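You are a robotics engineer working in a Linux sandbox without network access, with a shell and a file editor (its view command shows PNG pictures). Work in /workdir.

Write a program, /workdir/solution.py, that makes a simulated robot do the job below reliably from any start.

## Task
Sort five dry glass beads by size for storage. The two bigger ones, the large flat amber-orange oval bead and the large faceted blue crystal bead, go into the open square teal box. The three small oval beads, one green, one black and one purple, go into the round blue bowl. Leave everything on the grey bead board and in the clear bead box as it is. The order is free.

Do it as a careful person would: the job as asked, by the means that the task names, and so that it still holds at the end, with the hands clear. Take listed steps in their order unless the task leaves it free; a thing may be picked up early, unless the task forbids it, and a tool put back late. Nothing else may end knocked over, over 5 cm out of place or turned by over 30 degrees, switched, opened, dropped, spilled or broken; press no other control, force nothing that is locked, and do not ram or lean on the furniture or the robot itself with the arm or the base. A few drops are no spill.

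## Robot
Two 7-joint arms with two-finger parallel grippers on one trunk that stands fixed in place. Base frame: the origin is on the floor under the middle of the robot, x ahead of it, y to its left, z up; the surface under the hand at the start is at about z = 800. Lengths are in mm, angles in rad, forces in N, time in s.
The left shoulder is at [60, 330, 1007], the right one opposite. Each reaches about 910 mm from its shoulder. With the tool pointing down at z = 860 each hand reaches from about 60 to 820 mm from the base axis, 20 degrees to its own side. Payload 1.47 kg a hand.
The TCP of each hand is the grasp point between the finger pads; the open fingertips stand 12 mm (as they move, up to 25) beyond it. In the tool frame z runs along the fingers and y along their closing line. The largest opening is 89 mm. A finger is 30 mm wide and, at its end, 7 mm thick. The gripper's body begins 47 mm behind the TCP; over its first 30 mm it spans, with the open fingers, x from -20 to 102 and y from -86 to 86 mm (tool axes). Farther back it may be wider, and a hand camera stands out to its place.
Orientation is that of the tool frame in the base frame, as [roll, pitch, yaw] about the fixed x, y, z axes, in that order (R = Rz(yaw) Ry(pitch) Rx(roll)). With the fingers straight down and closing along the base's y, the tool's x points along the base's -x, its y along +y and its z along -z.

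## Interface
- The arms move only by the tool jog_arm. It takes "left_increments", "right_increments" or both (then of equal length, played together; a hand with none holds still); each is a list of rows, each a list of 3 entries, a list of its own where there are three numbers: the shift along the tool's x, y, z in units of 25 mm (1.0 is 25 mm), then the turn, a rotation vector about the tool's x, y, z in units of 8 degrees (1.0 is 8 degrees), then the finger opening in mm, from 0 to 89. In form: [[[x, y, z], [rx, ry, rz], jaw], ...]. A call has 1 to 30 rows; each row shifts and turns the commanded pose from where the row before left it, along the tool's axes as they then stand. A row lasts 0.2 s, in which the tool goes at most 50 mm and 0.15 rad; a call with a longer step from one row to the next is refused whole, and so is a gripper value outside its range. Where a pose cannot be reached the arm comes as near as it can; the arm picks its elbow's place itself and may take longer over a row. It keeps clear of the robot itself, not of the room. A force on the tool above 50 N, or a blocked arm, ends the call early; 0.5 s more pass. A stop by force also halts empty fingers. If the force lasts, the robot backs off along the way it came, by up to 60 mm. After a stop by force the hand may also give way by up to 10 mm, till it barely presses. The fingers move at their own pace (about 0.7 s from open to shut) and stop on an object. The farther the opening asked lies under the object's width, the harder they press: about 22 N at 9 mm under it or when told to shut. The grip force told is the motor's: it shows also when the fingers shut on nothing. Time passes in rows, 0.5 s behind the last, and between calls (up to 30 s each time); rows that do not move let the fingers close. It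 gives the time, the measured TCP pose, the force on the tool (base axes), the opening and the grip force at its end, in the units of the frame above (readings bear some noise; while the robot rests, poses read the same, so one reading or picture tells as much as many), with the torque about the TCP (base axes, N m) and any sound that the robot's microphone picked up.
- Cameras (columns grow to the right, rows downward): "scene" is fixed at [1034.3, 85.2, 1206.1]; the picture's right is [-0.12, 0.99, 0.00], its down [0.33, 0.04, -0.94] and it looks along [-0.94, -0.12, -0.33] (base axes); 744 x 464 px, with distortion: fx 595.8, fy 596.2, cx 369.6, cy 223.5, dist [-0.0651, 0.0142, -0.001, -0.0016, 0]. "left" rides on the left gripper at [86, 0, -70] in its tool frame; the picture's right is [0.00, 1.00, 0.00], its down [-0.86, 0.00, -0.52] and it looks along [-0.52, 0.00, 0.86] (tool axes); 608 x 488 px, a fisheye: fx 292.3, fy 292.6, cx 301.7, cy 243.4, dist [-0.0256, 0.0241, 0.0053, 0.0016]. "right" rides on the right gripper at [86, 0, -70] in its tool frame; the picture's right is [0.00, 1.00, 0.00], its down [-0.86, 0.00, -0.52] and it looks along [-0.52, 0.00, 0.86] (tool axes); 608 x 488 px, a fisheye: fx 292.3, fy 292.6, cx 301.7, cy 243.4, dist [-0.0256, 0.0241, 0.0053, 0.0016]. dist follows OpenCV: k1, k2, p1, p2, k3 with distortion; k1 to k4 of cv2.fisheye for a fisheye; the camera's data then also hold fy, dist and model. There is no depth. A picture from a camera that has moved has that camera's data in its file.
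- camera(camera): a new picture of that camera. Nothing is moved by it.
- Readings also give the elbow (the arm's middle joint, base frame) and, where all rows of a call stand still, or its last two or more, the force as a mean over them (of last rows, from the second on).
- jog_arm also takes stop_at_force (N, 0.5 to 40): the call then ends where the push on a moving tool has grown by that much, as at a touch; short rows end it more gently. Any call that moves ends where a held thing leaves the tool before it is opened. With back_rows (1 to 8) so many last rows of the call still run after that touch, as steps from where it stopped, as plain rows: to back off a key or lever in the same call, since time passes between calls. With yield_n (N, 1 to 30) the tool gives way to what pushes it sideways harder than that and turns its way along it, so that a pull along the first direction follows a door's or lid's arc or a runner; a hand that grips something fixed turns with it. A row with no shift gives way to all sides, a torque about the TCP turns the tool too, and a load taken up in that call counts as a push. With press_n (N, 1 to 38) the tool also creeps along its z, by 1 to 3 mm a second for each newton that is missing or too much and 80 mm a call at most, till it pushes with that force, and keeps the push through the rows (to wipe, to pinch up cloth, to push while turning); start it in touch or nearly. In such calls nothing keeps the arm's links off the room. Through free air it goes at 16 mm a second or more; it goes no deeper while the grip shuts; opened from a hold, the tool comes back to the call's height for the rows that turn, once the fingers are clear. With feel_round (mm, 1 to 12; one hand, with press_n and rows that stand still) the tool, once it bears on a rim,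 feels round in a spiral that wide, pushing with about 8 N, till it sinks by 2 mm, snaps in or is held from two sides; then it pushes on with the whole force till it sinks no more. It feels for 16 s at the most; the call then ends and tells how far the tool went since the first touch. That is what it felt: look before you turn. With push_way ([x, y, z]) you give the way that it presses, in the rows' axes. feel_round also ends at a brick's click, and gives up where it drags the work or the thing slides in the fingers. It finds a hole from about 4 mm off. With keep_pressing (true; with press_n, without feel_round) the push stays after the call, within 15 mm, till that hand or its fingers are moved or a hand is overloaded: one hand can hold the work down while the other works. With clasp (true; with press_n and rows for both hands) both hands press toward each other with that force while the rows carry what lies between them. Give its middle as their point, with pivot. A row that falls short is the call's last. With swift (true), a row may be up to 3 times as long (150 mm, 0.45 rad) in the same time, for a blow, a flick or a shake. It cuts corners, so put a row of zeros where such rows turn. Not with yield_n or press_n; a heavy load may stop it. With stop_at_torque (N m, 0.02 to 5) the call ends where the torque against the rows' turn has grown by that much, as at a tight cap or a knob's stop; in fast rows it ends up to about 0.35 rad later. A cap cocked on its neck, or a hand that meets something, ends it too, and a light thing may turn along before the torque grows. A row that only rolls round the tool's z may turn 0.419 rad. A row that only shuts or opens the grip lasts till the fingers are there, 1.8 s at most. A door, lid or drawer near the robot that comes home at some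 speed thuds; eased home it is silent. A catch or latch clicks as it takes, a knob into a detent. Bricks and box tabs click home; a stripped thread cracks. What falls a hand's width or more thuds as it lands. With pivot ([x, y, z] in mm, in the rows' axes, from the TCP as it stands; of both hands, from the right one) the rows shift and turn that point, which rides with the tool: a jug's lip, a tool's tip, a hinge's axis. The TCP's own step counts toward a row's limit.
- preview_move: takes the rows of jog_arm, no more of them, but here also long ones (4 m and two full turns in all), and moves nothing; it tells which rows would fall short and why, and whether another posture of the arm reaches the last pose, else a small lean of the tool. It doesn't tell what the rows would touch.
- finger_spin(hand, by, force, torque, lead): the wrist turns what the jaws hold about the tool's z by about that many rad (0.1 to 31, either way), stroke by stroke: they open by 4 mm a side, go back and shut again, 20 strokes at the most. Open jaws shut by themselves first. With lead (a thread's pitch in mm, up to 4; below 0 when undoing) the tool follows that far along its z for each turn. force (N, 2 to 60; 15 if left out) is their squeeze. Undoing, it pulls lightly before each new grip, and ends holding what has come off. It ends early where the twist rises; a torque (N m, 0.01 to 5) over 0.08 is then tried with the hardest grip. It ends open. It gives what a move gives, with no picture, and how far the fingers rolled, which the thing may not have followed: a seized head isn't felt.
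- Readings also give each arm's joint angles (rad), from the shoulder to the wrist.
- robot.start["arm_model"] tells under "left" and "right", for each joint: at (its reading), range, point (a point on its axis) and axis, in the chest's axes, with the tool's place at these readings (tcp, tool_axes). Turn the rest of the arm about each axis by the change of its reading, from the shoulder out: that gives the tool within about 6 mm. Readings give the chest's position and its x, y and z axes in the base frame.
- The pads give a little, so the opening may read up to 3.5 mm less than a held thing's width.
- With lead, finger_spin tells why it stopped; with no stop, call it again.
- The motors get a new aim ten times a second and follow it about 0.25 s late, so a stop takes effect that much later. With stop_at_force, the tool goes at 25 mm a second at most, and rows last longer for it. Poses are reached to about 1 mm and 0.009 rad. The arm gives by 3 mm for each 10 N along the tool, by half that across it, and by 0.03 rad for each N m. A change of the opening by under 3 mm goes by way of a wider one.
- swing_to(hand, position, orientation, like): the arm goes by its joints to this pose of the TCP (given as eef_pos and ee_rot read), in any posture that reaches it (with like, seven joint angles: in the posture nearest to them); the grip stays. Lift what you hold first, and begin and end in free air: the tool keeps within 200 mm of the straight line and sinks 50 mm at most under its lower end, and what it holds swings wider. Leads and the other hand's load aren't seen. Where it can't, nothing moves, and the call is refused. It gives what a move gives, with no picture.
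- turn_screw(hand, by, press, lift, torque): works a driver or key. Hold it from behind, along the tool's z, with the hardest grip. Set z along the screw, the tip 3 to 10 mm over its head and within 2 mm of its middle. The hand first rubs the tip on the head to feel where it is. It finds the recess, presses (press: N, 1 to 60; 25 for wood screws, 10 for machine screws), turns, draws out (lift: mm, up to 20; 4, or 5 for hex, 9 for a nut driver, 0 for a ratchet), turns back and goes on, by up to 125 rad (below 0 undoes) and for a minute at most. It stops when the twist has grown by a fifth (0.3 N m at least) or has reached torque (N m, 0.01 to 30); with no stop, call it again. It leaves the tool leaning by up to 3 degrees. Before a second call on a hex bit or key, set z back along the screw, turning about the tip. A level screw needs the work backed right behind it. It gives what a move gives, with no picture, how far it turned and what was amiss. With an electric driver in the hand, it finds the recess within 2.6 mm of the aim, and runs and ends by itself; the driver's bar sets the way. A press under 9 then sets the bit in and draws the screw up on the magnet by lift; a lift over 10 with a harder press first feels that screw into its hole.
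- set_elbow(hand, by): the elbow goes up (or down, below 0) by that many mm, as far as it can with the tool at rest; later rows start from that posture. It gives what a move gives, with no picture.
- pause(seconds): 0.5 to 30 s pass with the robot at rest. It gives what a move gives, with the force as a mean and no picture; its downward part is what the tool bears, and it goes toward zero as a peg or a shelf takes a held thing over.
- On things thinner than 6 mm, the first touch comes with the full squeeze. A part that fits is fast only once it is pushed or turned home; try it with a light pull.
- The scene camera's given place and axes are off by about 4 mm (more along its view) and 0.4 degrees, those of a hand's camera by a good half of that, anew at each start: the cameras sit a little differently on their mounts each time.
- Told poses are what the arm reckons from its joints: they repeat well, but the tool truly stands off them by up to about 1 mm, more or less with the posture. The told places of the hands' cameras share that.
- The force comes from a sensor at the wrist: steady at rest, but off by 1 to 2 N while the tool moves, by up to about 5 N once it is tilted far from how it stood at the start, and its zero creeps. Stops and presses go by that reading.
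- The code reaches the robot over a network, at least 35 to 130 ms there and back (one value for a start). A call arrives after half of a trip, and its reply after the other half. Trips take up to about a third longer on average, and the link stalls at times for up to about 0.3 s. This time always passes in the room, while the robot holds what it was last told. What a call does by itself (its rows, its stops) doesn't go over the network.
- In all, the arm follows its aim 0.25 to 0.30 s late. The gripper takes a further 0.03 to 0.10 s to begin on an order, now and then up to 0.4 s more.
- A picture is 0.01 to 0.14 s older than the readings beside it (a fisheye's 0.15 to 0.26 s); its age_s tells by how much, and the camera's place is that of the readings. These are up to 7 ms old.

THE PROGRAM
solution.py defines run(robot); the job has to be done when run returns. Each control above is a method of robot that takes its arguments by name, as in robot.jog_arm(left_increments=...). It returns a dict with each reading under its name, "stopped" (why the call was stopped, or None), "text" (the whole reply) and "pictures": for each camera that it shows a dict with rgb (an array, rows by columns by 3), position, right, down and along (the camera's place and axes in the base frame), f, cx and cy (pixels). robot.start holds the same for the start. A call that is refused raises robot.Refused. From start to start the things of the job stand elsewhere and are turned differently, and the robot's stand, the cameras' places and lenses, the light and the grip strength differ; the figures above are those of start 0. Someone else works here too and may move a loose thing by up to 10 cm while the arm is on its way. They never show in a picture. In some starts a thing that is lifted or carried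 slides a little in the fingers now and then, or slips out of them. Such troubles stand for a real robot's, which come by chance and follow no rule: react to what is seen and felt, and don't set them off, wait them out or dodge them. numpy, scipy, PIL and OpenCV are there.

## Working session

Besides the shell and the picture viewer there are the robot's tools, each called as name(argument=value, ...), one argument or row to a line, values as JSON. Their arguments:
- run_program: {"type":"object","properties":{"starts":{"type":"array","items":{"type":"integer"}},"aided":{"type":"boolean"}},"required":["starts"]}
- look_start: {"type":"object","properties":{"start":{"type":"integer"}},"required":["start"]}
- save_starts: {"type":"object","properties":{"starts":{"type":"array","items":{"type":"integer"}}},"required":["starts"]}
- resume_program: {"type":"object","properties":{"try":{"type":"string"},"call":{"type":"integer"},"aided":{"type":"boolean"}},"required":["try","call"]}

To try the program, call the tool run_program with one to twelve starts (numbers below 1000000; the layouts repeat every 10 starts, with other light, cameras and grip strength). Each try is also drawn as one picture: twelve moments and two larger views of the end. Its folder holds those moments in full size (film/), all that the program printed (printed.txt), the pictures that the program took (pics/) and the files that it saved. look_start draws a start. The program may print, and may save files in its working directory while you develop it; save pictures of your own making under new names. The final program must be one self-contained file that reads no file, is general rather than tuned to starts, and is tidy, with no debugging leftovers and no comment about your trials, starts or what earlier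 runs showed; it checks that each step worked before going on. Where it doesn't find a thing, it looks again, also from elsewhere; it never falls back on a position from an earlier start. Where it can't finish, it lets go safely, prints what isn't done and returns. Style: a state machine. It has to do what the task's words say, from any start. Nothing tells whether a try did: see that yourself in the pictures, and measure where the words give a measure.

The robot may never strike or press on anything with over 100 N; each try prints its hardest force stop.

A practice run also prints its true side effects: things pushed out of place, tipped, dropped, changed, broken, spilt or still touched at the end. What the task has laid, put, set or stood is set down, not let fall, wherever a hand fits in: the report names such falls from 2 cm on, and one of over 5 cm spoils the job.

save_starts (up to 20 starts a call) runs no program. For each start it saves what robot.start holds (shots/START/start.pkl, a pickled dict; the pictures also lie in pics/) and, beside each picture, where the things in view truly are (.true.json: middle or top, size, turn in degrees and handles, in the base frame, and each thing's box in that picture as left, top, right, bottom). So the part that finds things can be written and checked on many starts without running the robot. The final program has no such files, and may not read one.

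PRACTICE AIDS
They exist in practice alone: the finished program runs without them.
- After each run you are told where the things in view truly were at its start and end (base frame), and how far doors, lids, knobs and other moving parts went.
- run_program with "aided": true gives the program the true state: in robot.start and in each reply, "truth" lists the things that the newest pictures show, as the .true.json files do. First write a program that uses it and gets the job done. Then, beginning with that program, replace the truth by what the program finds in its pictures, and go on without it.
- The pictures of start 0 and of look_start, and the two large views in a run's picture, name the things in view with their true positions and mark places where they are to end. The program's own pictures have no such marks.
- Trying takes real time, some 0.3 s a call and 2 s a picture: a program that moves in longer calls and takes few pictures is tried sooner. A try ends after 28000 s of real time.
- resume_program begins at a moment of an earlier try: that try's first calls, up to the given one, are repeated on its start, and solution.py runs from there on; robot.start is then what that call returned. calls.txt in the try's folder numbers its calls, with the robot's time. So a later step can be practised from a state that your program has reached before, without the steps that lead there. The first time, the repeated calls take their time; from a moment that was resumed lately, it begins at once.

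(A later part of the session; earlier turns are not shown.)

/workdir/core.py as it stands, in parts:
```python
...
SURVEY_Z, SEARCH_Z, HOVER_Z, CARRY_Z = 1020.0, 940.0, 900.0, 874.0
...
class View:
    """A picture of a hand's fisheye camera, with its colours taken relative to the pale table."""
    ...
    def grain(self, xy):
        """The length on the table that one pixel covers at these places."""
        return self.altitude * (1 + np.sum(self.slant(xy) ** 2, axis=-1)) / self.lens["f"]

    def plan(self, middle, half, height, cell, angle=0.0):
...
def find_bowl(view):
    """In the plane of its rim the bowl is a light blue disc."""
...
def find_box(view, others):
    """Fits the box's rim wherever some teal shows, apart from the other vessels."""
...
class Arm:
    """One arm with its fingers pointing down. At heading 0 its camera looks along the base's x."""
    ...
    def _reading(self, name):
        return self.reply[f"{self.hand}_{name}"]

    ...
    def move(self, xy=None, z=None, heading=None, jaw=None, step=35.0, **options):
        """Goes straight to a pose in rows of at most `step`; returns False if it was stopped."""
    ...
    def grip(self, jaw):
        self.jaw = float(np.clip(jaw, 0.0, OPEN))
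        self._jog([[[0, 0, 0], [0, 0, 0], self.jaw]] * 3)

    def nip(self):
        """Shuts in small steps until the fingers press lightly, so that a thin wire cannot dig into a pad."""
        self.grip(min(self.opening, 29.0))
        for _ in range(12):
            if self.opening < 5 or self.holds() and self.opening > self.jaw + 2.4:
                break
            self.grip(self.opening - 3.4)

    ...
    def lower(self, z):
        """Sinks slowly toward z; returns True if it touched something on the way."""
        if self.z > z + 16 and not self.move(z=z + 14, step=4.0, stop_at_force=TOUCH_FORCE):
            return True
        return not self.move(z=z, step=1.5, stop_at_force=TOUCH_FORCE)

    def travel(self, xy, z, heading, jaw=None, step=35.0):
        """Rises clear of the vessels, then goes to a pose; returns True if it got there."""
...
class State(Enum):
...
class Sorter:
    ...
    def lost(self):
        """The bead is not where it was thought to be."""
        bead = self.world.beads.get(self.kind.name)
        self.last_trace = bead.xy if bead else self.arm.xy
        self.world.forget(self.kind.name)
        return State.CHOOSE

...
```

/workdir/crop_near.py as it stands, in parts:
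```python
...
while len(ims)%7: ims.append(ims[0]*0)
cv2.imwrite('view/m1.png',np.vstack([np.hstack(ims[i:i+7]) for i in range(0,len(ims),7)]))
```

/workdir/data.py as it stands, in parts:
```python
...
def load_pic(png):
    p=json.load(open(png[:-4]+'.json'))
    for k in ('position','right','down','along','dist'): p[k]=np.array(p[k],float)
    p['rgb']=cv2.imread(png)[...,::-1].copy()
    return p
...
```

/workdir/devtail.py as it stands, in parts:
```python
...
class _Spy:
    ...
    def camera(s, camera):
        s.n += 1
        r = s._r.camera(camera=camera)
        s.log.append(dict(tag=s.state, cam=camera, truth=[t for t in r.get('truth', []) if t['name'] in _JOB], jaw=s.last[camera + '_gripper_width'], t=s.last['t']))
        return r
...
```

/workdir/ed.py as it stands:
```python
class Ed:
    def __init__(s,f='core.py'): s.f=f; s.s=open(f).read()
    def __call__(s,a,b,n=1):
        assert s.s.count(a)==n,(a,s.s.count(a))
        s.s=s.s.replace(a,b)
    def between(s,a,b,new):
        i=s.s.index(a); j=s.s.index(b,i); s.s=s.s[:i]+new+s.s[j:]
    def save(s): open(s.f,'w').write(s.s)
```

```bash
cd /workdir && python3 - <<'E'
import glob
from data import *; from core import *
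cols=[]
for s in (210,321,432,543,654,765,876,987,1098,1209):
    fs=[f for f in sorted(glob.glob(f'runs/021_start{s}/pics/*.png')) if '/000' not in f][::-1][:5]
    best={}
    for f in fs:
        v=View(load_pic(f),89,np.zeros(6)); bo=find_bowl(v)
        for x in (bo,find_box(v,[bo] if bo.score>.5 else [])):
            if x.score>.8 and x.name not in best and v.grain(x.xy)<.85:
                pl=v.plan(x.xy,56,12.,.35); G=pl.light+(pl.a-pl.b)/3; im=np.clip(np.exp(np.dstack([G+pl.b,G,G-pl.a]))**.75*290,0,255).astype(np.uint8).copy()
                cv2.putText(im,f'{s} {f[-13:-4].strip("/")}',(2,16),0,.55,(0,0,255),2); best[x.name]=im
        if len(best)==2: break
    cols.append(np.vstack([best['bowl'],best['box']]))
cv2.imwrite('view/m1.png',np.vstack([np.hstack(cols[:5]),np.hstack(cols[5:])]))
E
```

```text
Traceback (most recent call last):
  File "<stdin>", line 14, in <module>
KeyError: 'box'
```

View /workdir/view/m1.png

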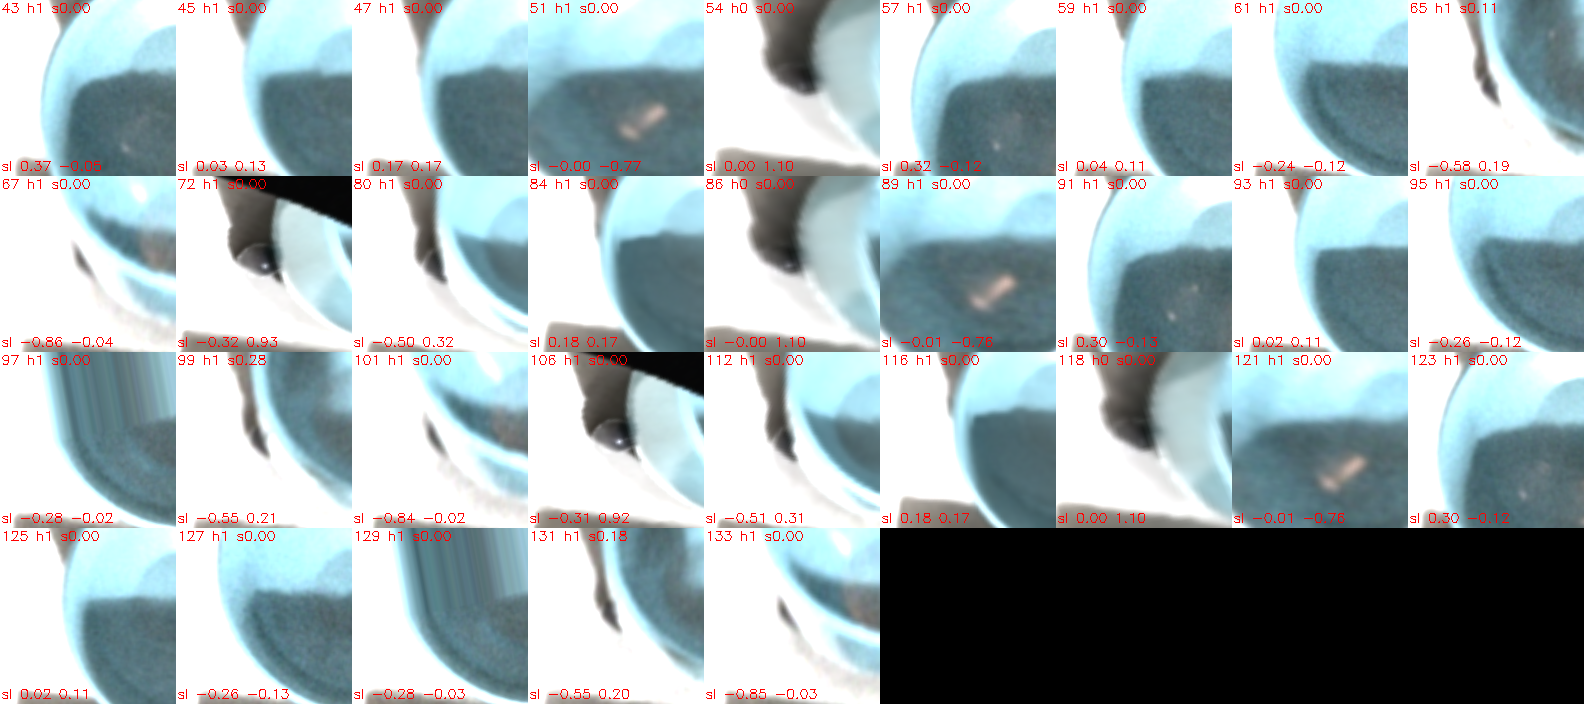

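```bash
cd /workdir && python3 - <<'E'
import glob,cv2,numpy as np,os
cols=[]
for s in (210,321,432,543,654,765,876,987,1098,1209):
    fs=[f for f in sorted(glob.glob(f'runs/021_start{s}/pics/*.png')) if '/000' not in f][-2:]
    ims=[]
    for f in fs:
        im=cv2.resize(cv2.imread(f)[60:300,182:422],(330,330),interpolation=cv2.INTER_CUBIC); cv2.putText(im,f'{s} {os.path.basename(f)[:-4]}',(2,16),0,.55,(0,0,255),2); ims.append(im)
    cols.append(np.vstack(ims))
cv2.imwrite('view/final.png',np.vstack([np.hstack(cols[:5]),np.hstack(cols[5:])]))
E
for s in 432 654 765 987 1209; do echo $s $(awk '{printf "%s", ($4=="camera")?"C":($4=="jog_arm")?".":"S"}' runs/021_start$s/calls.txt); done; echo 210 $(awk '{printf "%s", ($4=="camera")?"C":($4=="jog_arm")?".":"S"}' runs/021_start210/calls.txt)
```

```text
432 ..C.CC.C..C.C.C........C.C......C.C.C........C.C.C........C.C......C.C.C........C.C......C..C.C........C.C......C.C.C............C.C......C.C.C.
654 ...C.CC.C..C.C........C.C......C.C.C........C.C......C.C.C........C.C......C..C.C........C.C......C.C.C...............C.C.C...........C.C......C.C.C.
765 ...C.CC.C..C.C........C.C.C.C........C.C......C.C.C........C.C......C.C.C........C.C......C..C.C........C.C......C.C.C...........C.C......C.C..C.
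987 ..C.CC.C..C.C........C.C......C.C.C........C.C.C........C.C......C.C.C........C.C......C..C.C........C.C......C.C.C..........C.C.C.............C.C......C.C.C.
1209 ...C.CC.C..C.C........C.C......C.C.C........C.C......C.C.C........C.C......C..C.C........C.C......C.C.C...............C.C.C.C............C.C......C.C.C.
210 ..C.CC.C..C.C........C.C......C.C.C........C.C......C.C.C........C.C......C..C.C........C.C......C.C.C...........C.C......C.C.C.
```

View /workdir/view/final.png

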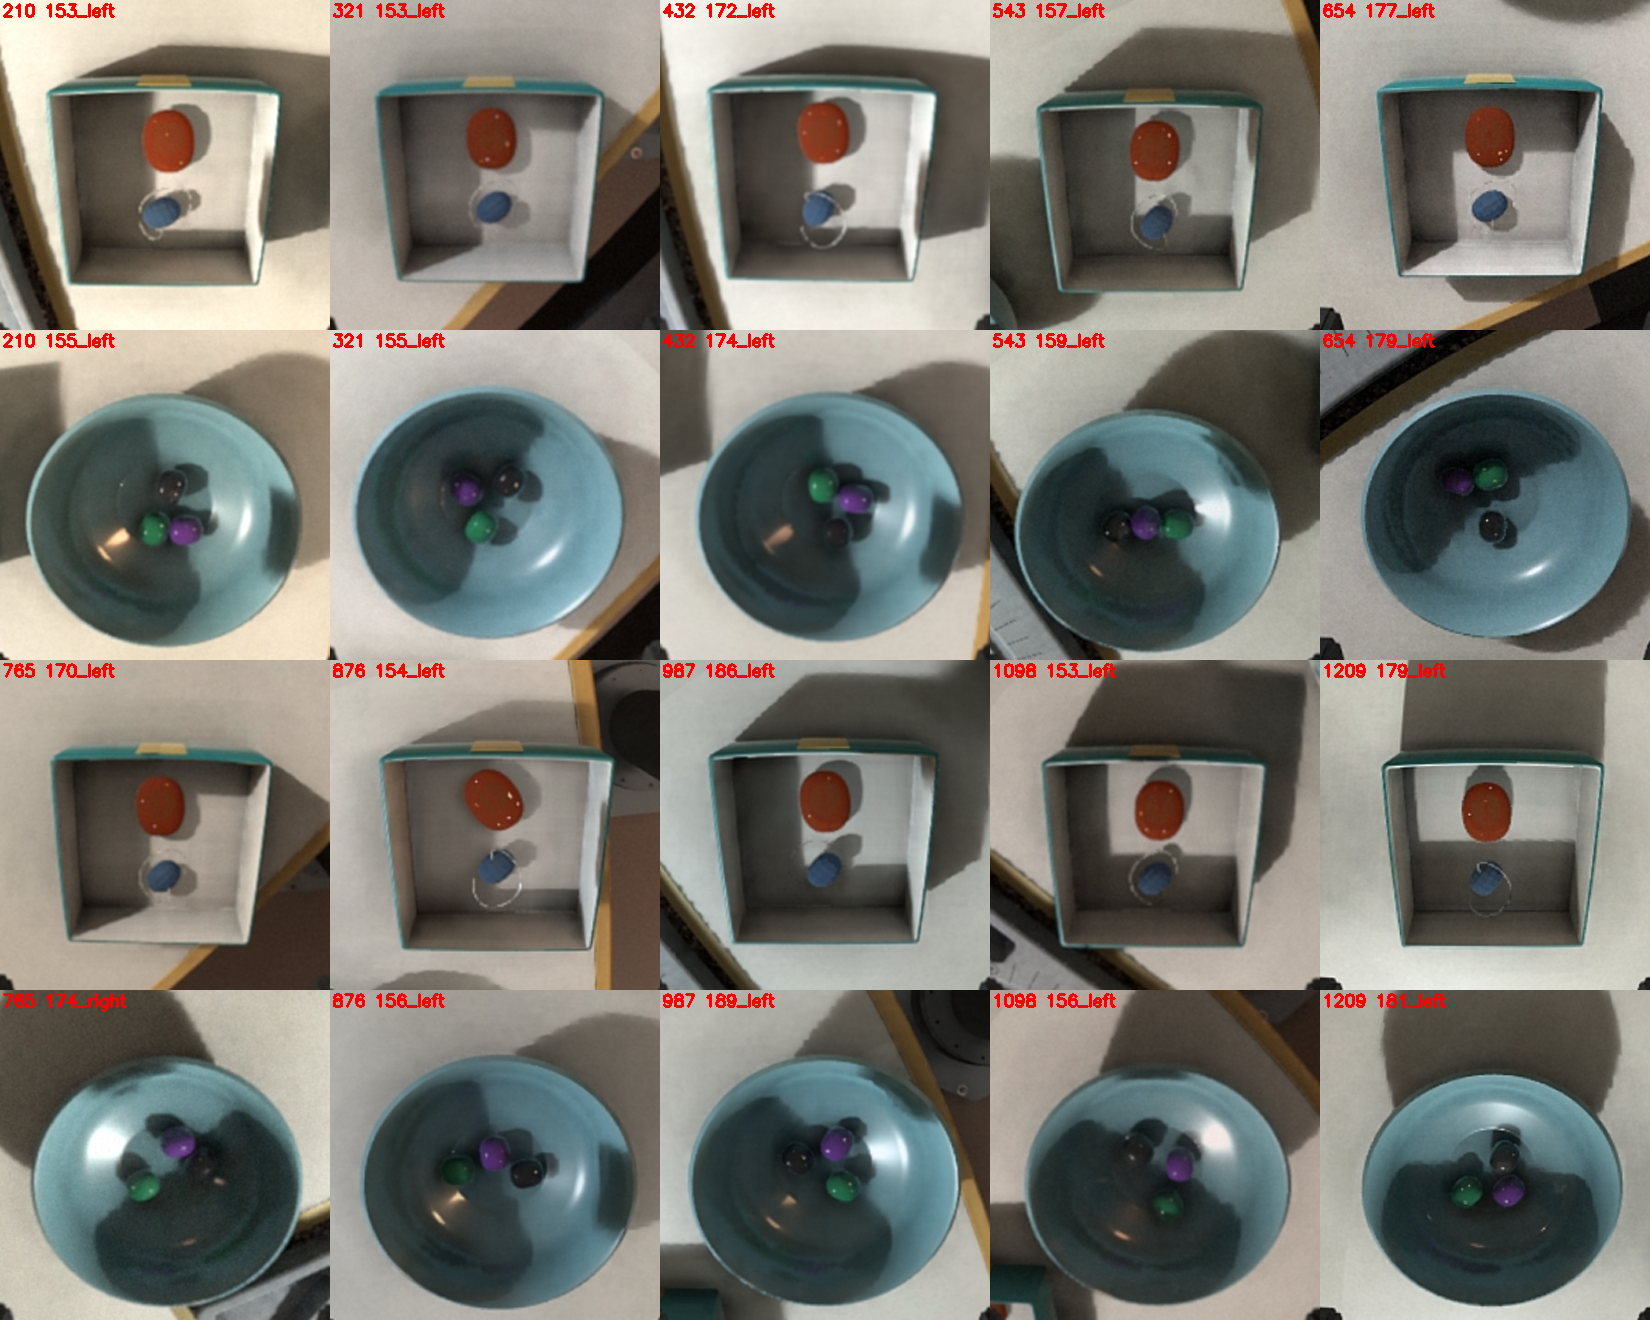

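```bash
cd /workdir && python3 - <<'E'
import glob,cv2,numpy as np,os
from data import *; from core import *
cols=[]
for s,k,kind in ((432,9,1),(654,28,4),(765,6,0),(987,11,1),(987,30,4),(1209,28,4)):
    fs=[f for f in sorted(glob.glob(f'runs/021_start{s}/pics/*.png')) if '/000' not in f]
    seq=''.join('C' if l.split()[3]=='camera' else '.' for l in open(f'runs/021_start{s}/calls.txt'))
    pos=[i for i,c in enumerate(seq) if c=='C']
    gaps=[(j,pos[j+1]-pos[j]-1) for j in range(len(pos)-1) if pos[j+1]-pos[j]>8]
    print(s,gaps)
E
```

```text
432 [(6, 8), (11, 8), (14, 8), (19, 8), (24, 8), (29, 12)]
654 [(5, 8), (10, 8), (15, 8), (20, 8), (25, 15), (28, 11)]
765 [(5, 8), (9, 8), (14, 8), (19, 8), (24, 8), (29, 11)]
987 [(5, 8), (10, 8), (13, 8), (18, 8), (23, 8), (28, 10), (31, 13)]
987 [(5, 8), (10, 8), (13, 8), (18, 8), (23, 8), (28, 10), (31, 13)]
1209 [(5, 8), (10, 8), (15, 8), (20, 8), (25, 15), (29, 12)]
```

```bash
cd /workdir && python3 - <<'E'
import glob,cv2,numpy as np,os
rows=[]
for s,j in ((432,11),(654,25),(765,5),(987,10),(987,28),(1209,25)):
    fs=[f for f in sorted(glob.glob(f'runs/021_start{s}/pics/*.png')) if '/000' not in f]
    ims=[]
    for f in fs[j:j+3]:
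        im=cv2.resize(cv2.imread(f)[:400,54:554],(330,264),interpolation=cv2.INTER_AREA); cv2.putText(im,f'{s} {os.path.basename(f)[:-4]}',(2,16),0,.55,(0,0,255),2); ims.append(im)
    rows.append(np.hstack(ims))
cv2.imwrite('view/regrasp.png',np.hstack([np.vstack(rows[:3]),np.vstack(rows[3:])]))
E
sed -n 112,128p runs/021_start987/calls.txt | tr '\n' ';'; echo; sed -n 22,33p runs/021_start765/calls.txt | tr '\n' ';'
```

```text
112 199.5 s jog_arm;113 199.6 s camera;114 204.4 s jog_arm;115 204.5 s camera;116 207.2 s jog_arm;117 210.1 s jog_arm;118 212.4 s jog_arm;119 213.2 s jog_arm;120 214.7 s jog_arm;121 216.0 s jog_arm;122 217.2 s jog_arm;123 218.5 s jog_arm;124 220.1 s jog_arm;125 221.5 s jog_arm;126 221.6 s camera;127 227.0 s jog_arm;128 227.1 s camera;
22 48.2 s jog_arm;23 48.2 s camera;24 53.2 s jog_arm;25 53.3 s camera;26 58.5 s jog_arm;27 58.5 s camera;28 61.2 s jog_arm;29 61.3 s camera;30 63.2 s jog_arm;31 65.8 s jog_arm;32 68.1 s jog_arm;33 68.9 s jog_arm;
```

View /workdir/view/regrasp.png

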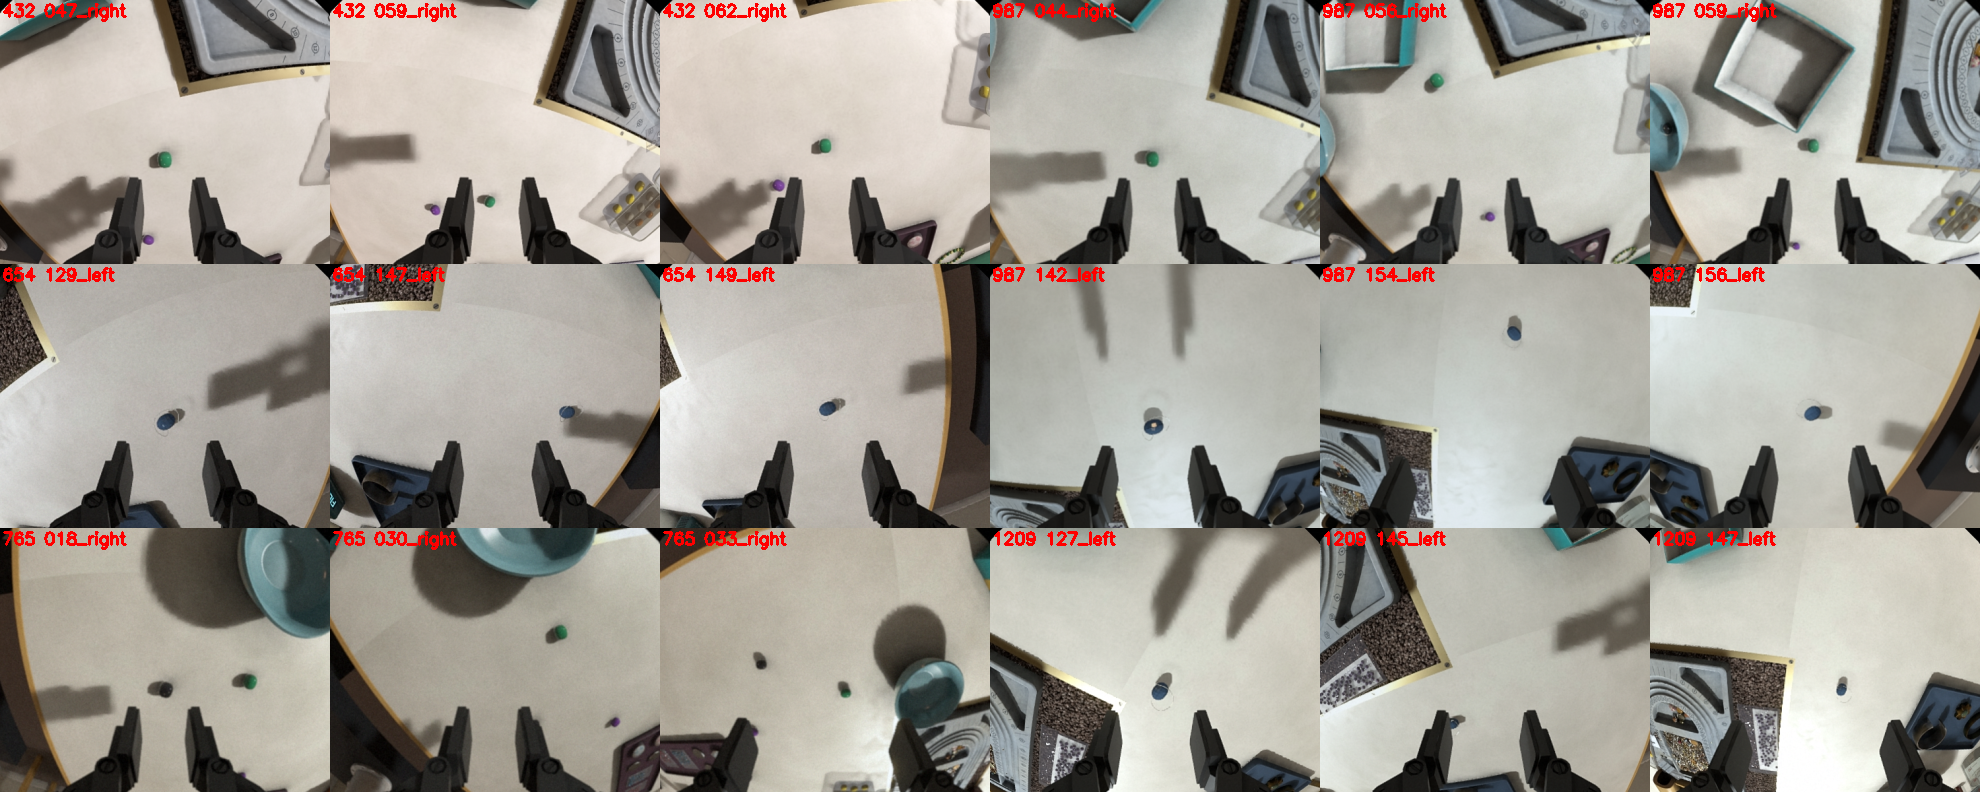

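```bash
cd /workdir && cp solution.py final_v6.py && cat core.py > solution.py && cat >> solution.py <<'E'

def run(robot):
    a=Arm(robot,'left')
    def say(t): print(t,a.reply['t'],a.reply['left_eef_pos'],a.opening,a.reply['left_gripper_force'],a.reply['stopped'])
    say('start'); robot.camera(camera='left')
    a.jaw=a.opening-2.8
    a.move(z=CARRY_Z,step=10.); say('up'); robot.camera(camera='left')
    a.travel(a.xy+(0,-100),CARRY_Z,a.heading+.5,step=20.); say('mid'); robot.camera(camera='left')
E
```

```text
(no output)
```

resume_program(
  try="021_start987",
  call=123,
)

```text
start 987: the program ran to its end; ended at 223 s after 5 calls; force stops 0; side effects: blue crystal is still touched; picture: runs/022_start987/film.png
truly, at the start (base frame, mm): faceted crystal bead middle [505.0, 297.0, 807.0], turned -76.0 degrees; gift box middle [509.0, 14.0, 816.0], turned 152.0 degrees; flat oval glass bead middle [424.0, 330.0, 804.0], turned 35.0 degrees; oval bead middle [555.0, -141.0, 805.0], turned 103.0 degrees; bead bowl middle [367.0, -39.0, 821.0], turned -128.0 degrees; oval bead middle [383.0, -170.0, 805.0], turned -64.0 degrees; oval bead middle [529.0, -239.0, 805.0], turned -70.0 degrees; resin pendant middle [625.0, -397.0, 808.0], turned -90.0 degrees; resin pendant middle [675.0, -397.0, 808.0], turned -90.0 degrees; packet of two rings middle [736.0, -61.0, 817.0], turned -138.0 degrees; pewter blank middle [625.0, -455.0, 806.0], turned -90.0 degrees; head pin middle [688.0, 50.0, 812.0], turned 105.0 degrees; flower glass bead middle [694.0, 54.0, 808.0], turned 18.0 degrees; small bag of spacers middle [769.0, -45.0, 818.0], turned 180.0 degrees; pewter blank middle [675.0, -455.0, 806.0], turned -90.0 degrees
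truly, at the end (base frame, mm): faceted crystal bead middle [506.0, 194.0, 854.0], turned -45.0 degrees; gift box middle [509.0, 14.0, 816.0], turned 152.0 degrees; flat oval glass bead middle [502.0, 1.0, 808.0], turned 68.0 degrees; oval bead middle [367.0, -28.0, 812.0], turned 124.0 degrees; bead bowl middle [370.0, -39.0, 821.0], turned -127.0 degrees; oval bead middle [378.0, -48.0, 812.0], turned -70.0 degrees; oval bead middle [360.0, -46.0, 812.0], turned -151.0 degrees; foil glass bead middle [698.0, 68.0, 809.0], turned -98.0 degrees; heart bead middle [706.0, 81.0, 806.0], turned -82.0 degrees; head pin middle [688.0, 50.0, 812.0], turned 105.0 degrees; flower glass bead middle [694.0, 54.0, 808.0], turned 18.0 degrees; bronze coin bead middle [714.0, 65.0, 806.0], turned -115.0 degrees; long packet of beads middle [753.0, 211.0, 803.0], turned -87.0 degrees; spiral bead middle [726.0, 63.0, 806.0], turned -90.0 degrees; small heart bead middle [717.0, 51.0, 809.0], turned -20.0 degrees; oval clasp middle [766.0, 83.0, 813.0], turned -85.0 degrees
start 218.5 [507.2, 295.6, 826.8] 21.5 8.9 None
up 220.2 [507.1, 295.1, 873.8] 21.5 0.3 None
mid 222.4 [507.7, 194.7, 874.1] 21.5 8.4 None
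```

```bash
cd /workdir && cp final_v6.py solution.py && d=$(ls -d runs/022*) && python3 - $d <<'E'
import glob,cv2,numpy as np,sys
fs=sorted(glob.glob(sys.argv[1]+'/pics/*left.png'))[-3:]
cv2.imwrite('view/m1.png',np.hstack([cv2.resize(cv2.imread(f)[200:400,200:400],None,fx=2.2,fy=2.2,interpolation=cv2.INTER_CUBIC) for f in fs]))
E
```

```text
(no output)
```

View /workdir/view/m1.png

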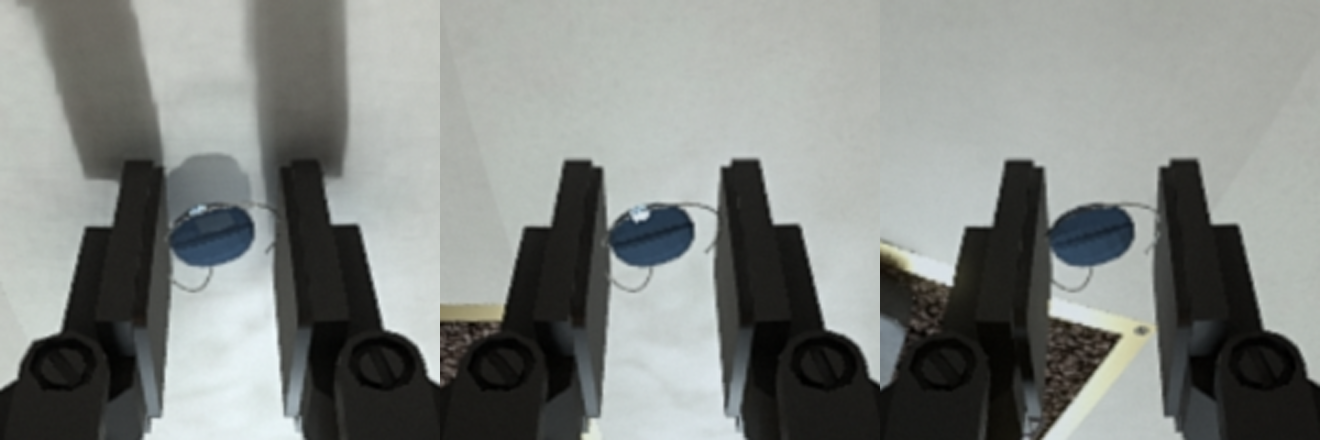

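```bash
cd /workdir && cmp core.py final_v6.py && cmp solution.py final_v6.py && python3 - <<'E'
from ed import Ed
e=Ed()
e('''    @property
    def rotation(self):
''','''    @property
    def presses(self):
        return self._reading("gripper_force") > 1.5

    @property
    def rotation(self):
''')
e.between('''        self.grip(min(self.opening, 29.0))
''','''    def lower(self, z):''','''        for _ in range(12):
            if self.opening < 5 or self.presses and self.opening > self.jaw + 2.4:
                break
            self.grip(min(self.jaw, self.opening - 3.4, 29.0))

    def holds(self):
        """Whether something keeps the fingers apart; the grip force can dip while a bead is still there."""
        return self.opening > max(self.jaw + (0.0 if self.presses else 1.5), 5)

    def keeps_hold(self):
        """Takes up a grip that has slackened, and tells whether the bead is still in it."""
        self.nip()
        return self.holds()

''')
e('''        return State.CARRY if arm.holds() else self.lost()
''','''        return State.CARRY if arm.keeps_hold() else self.lost()
''')
e('''            if not arm.holds():
                return self.lost()
''','''            if not arm.keeps_hold():
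                return self.lost()
''',3)
e.save()
E
diff final_v6.py core.py; grep -n "holds()\|keeps_hold()" core.py; awk 'length>120{print FNR": "length}' core.py
cat core.py > solution.py; cat >> solution.py <<'E'

def run(robot):
    a=Arm(robot,'left')
    def say(t): print(t,a.reply['t'],a.reply['left_eef_pos'],a.opening,round(a.jaw,1),a.reply['left_gripper_force'],a.holds(),a.reply['stopped'])
    a.jaw=a.opening-2.8; say('start'); robot.camera(camera='left')
    a.move(z=CARRY_Z,step=10.); say('up'); print('keeps',a.keeps_hold()); say('after')
    a.travel(a.xy+(0,-100),CARRY_Z,a.heading+.5,step=20.); say('mid'); print('keeps',a.keeps_hold())
E
```

```text
632a633,636
>     def presses(self):
>         return self._reading("gripper_force") > 1.5
> 
>     @property
677d680
<         self.grip(min(self.opening, 29.0))
679c682
<             if self.opening < 5 or self.holds() and self.opening > self.jaw + 2.4:
---
>             if self.opening < 5 or self.presses and self.opening > self.jaw + 2.4:
681c684
<             self.grip(self.opening - 3.4)
---
>             self.grip(min(self.jaw, self.opening - 3.4, 29.0))
684c687,693
<         return self._reading("gripper_force") > 1.5 and self.opening > max(self.jaw, 5)
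---
>         """Whether something keeps the fingers apart; the grip force can dip while a bead is still there."""
>         return self.opening > max(self.jaw + (0.0 if self.presses else 1.5), 5)
> 
>     def keeps_hold(self):
>         """Takes up a grip that has slackened, and tells whether the bead is still in it."""
>         self.nip()
>         return self.holds()
1056c1065
<         return State.CARRY if arm.holds() else self.lost()
---
>         return State.CARRY if arm.keeps_hold() else self.lost()
1066c1075
<             if not arm.holds():
---
>             if not arm.keeps_hold():
1089c1098
<             if not arm.holds():
---
>             if not arm.keeps_hold():
1104c1113
<             if not arm.holds():
---
>             if not arm.keeps_hold():
548:            if vessel.name in self.fresh and view.grain(vessel.xy) < 1.6 and not arm.holds():  # a load hides too much
693:        return self.holds()
891:                state = State.PUT_BACK if self.arm.holds() else State.CHOOSE if refusals < 3 else State.FINISH
902:        if arm.holds():
1058:        if not (arm.holds() and arm.opening < 2 * self.kind.radius + 4):
1065:        return State.CARRY if arm.keeps_hold() else self.lost()
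1075:            if not arm.keeps_hold():
1098:            if not arm.keeps_hold():
1110:        if arm.holds() and arm.z > z + 8:
1113:            if not arm.keeps_hold():
1132:        if arm.holds():
```

resume_program(
  try="021_start987",
  call=123,
)

```text
start 987: the program ran to its end; ended at 222 s after 3 calls; force stops 0; side effects: blue crystal is still touched; picture: runs/023_start987/film.png
truly, at the start (base frame, mm): faceted crystal bead middle [505.0, 297.0, 807.0], turned -76.0 degrees; gift box middle [509.0, 14.0, 816.0], turned 152.0 degrees; flat oval glass bead middle [424.0, 330.0, 804.0], turned 35.0 degrees; oval bead middle [555.0, -141.0, 805.0], turned 103.0 degrees; bead bowl middle [367.0, -39.0, 821.0], turned -128.0 degrees; oval bead middle [383.0, -170.0, 805.0], turned -64.0 degrees; oval bead middle [529.0, -239.0, 805.0], turned -70.0 degrees; resin pendant middle [625.0, -397.0, 808.0], turned -90.0 degrees; resin pendant middle [675.0, -397.0, 808.0], turned -90.0 degrees; packet of two rings middle [736.0, -61.0, 817.0], turned -138.0 degrees; pewter blank middle [625.0, -455.0, 806.0], turned -90.0 degrees; head pin middle [688.0, 50.0, 812.0], turned 105.0 degrees; flower glass bead middle [694.0, 54.0, 808.0], turned 18.0 degrees; small bag of spacers middle [769.0, -45.0, 818.0], turned 180.0 degrees; pewter blank middle [675.0, -455.0, 806.0], turned -90.0 degrees
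truly, at the end (base frame, mm): faceted crystal bead middle [506.0, 193.0, 854.0], turned -45.0 degrees; gift box middle [509.0, 14.0, 816.0], turned 152.0 degrees; flat oval glass bead middle [502.0, 1.0, 808.0], turned 68.0 degrees; oval bead middle [367.0, -28.0, 812.0], turned 124.0 degrees; bead bowl middle [370.0, -39.0, 821.0], turned -127.0 degrees; oval bead middle [378.0, -48.0, 812.0], turned -70.0 degrees; oval bead middle [360.0, -46.0, 812.0], turned -151.0 degrees; foil glass bead middle [698.0, 68.0, 809.0], turned -98.0 degrees; heart bead middle [706.0, 81.0, 806.0], turned -82.0 degrees; head pin middle [688.0, 50.0, 812.0], turned 105.0 degrees; flower glass bead middle [694.0, 54.0, 808.0], turned 18.0 degrees; bronze coin bead middle [714.0, 65.0, 806.0], turned -115.0 degrees; long packet of beads middle [753.0, 211.0, 803.0], turned -87.0 degrees; spiral bead middle [726.0, 63.0, 806.0], turned -90.0 degrees; small heart bead middle [717.0, 51.0, 809.0], turned -20.0 degrees; oval clasp middle [766.0, 83.0, 813.0], turned -85.0 degrees
start 218.5 [507.2, 295.6, 826.8] 21.5 18.7 8.9 True None
up 220.2 [507.1, 295.0, 873.8] 21.5 18.7 8.8 True None
keeps True
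after 220.2 [507.1, 295.0, 873.8] 21.5 18.7 8.8 True None
mid 222.2 [508.0, 194.9, 873.8] 21.5 18.7 8.4 True None
keeps True
```

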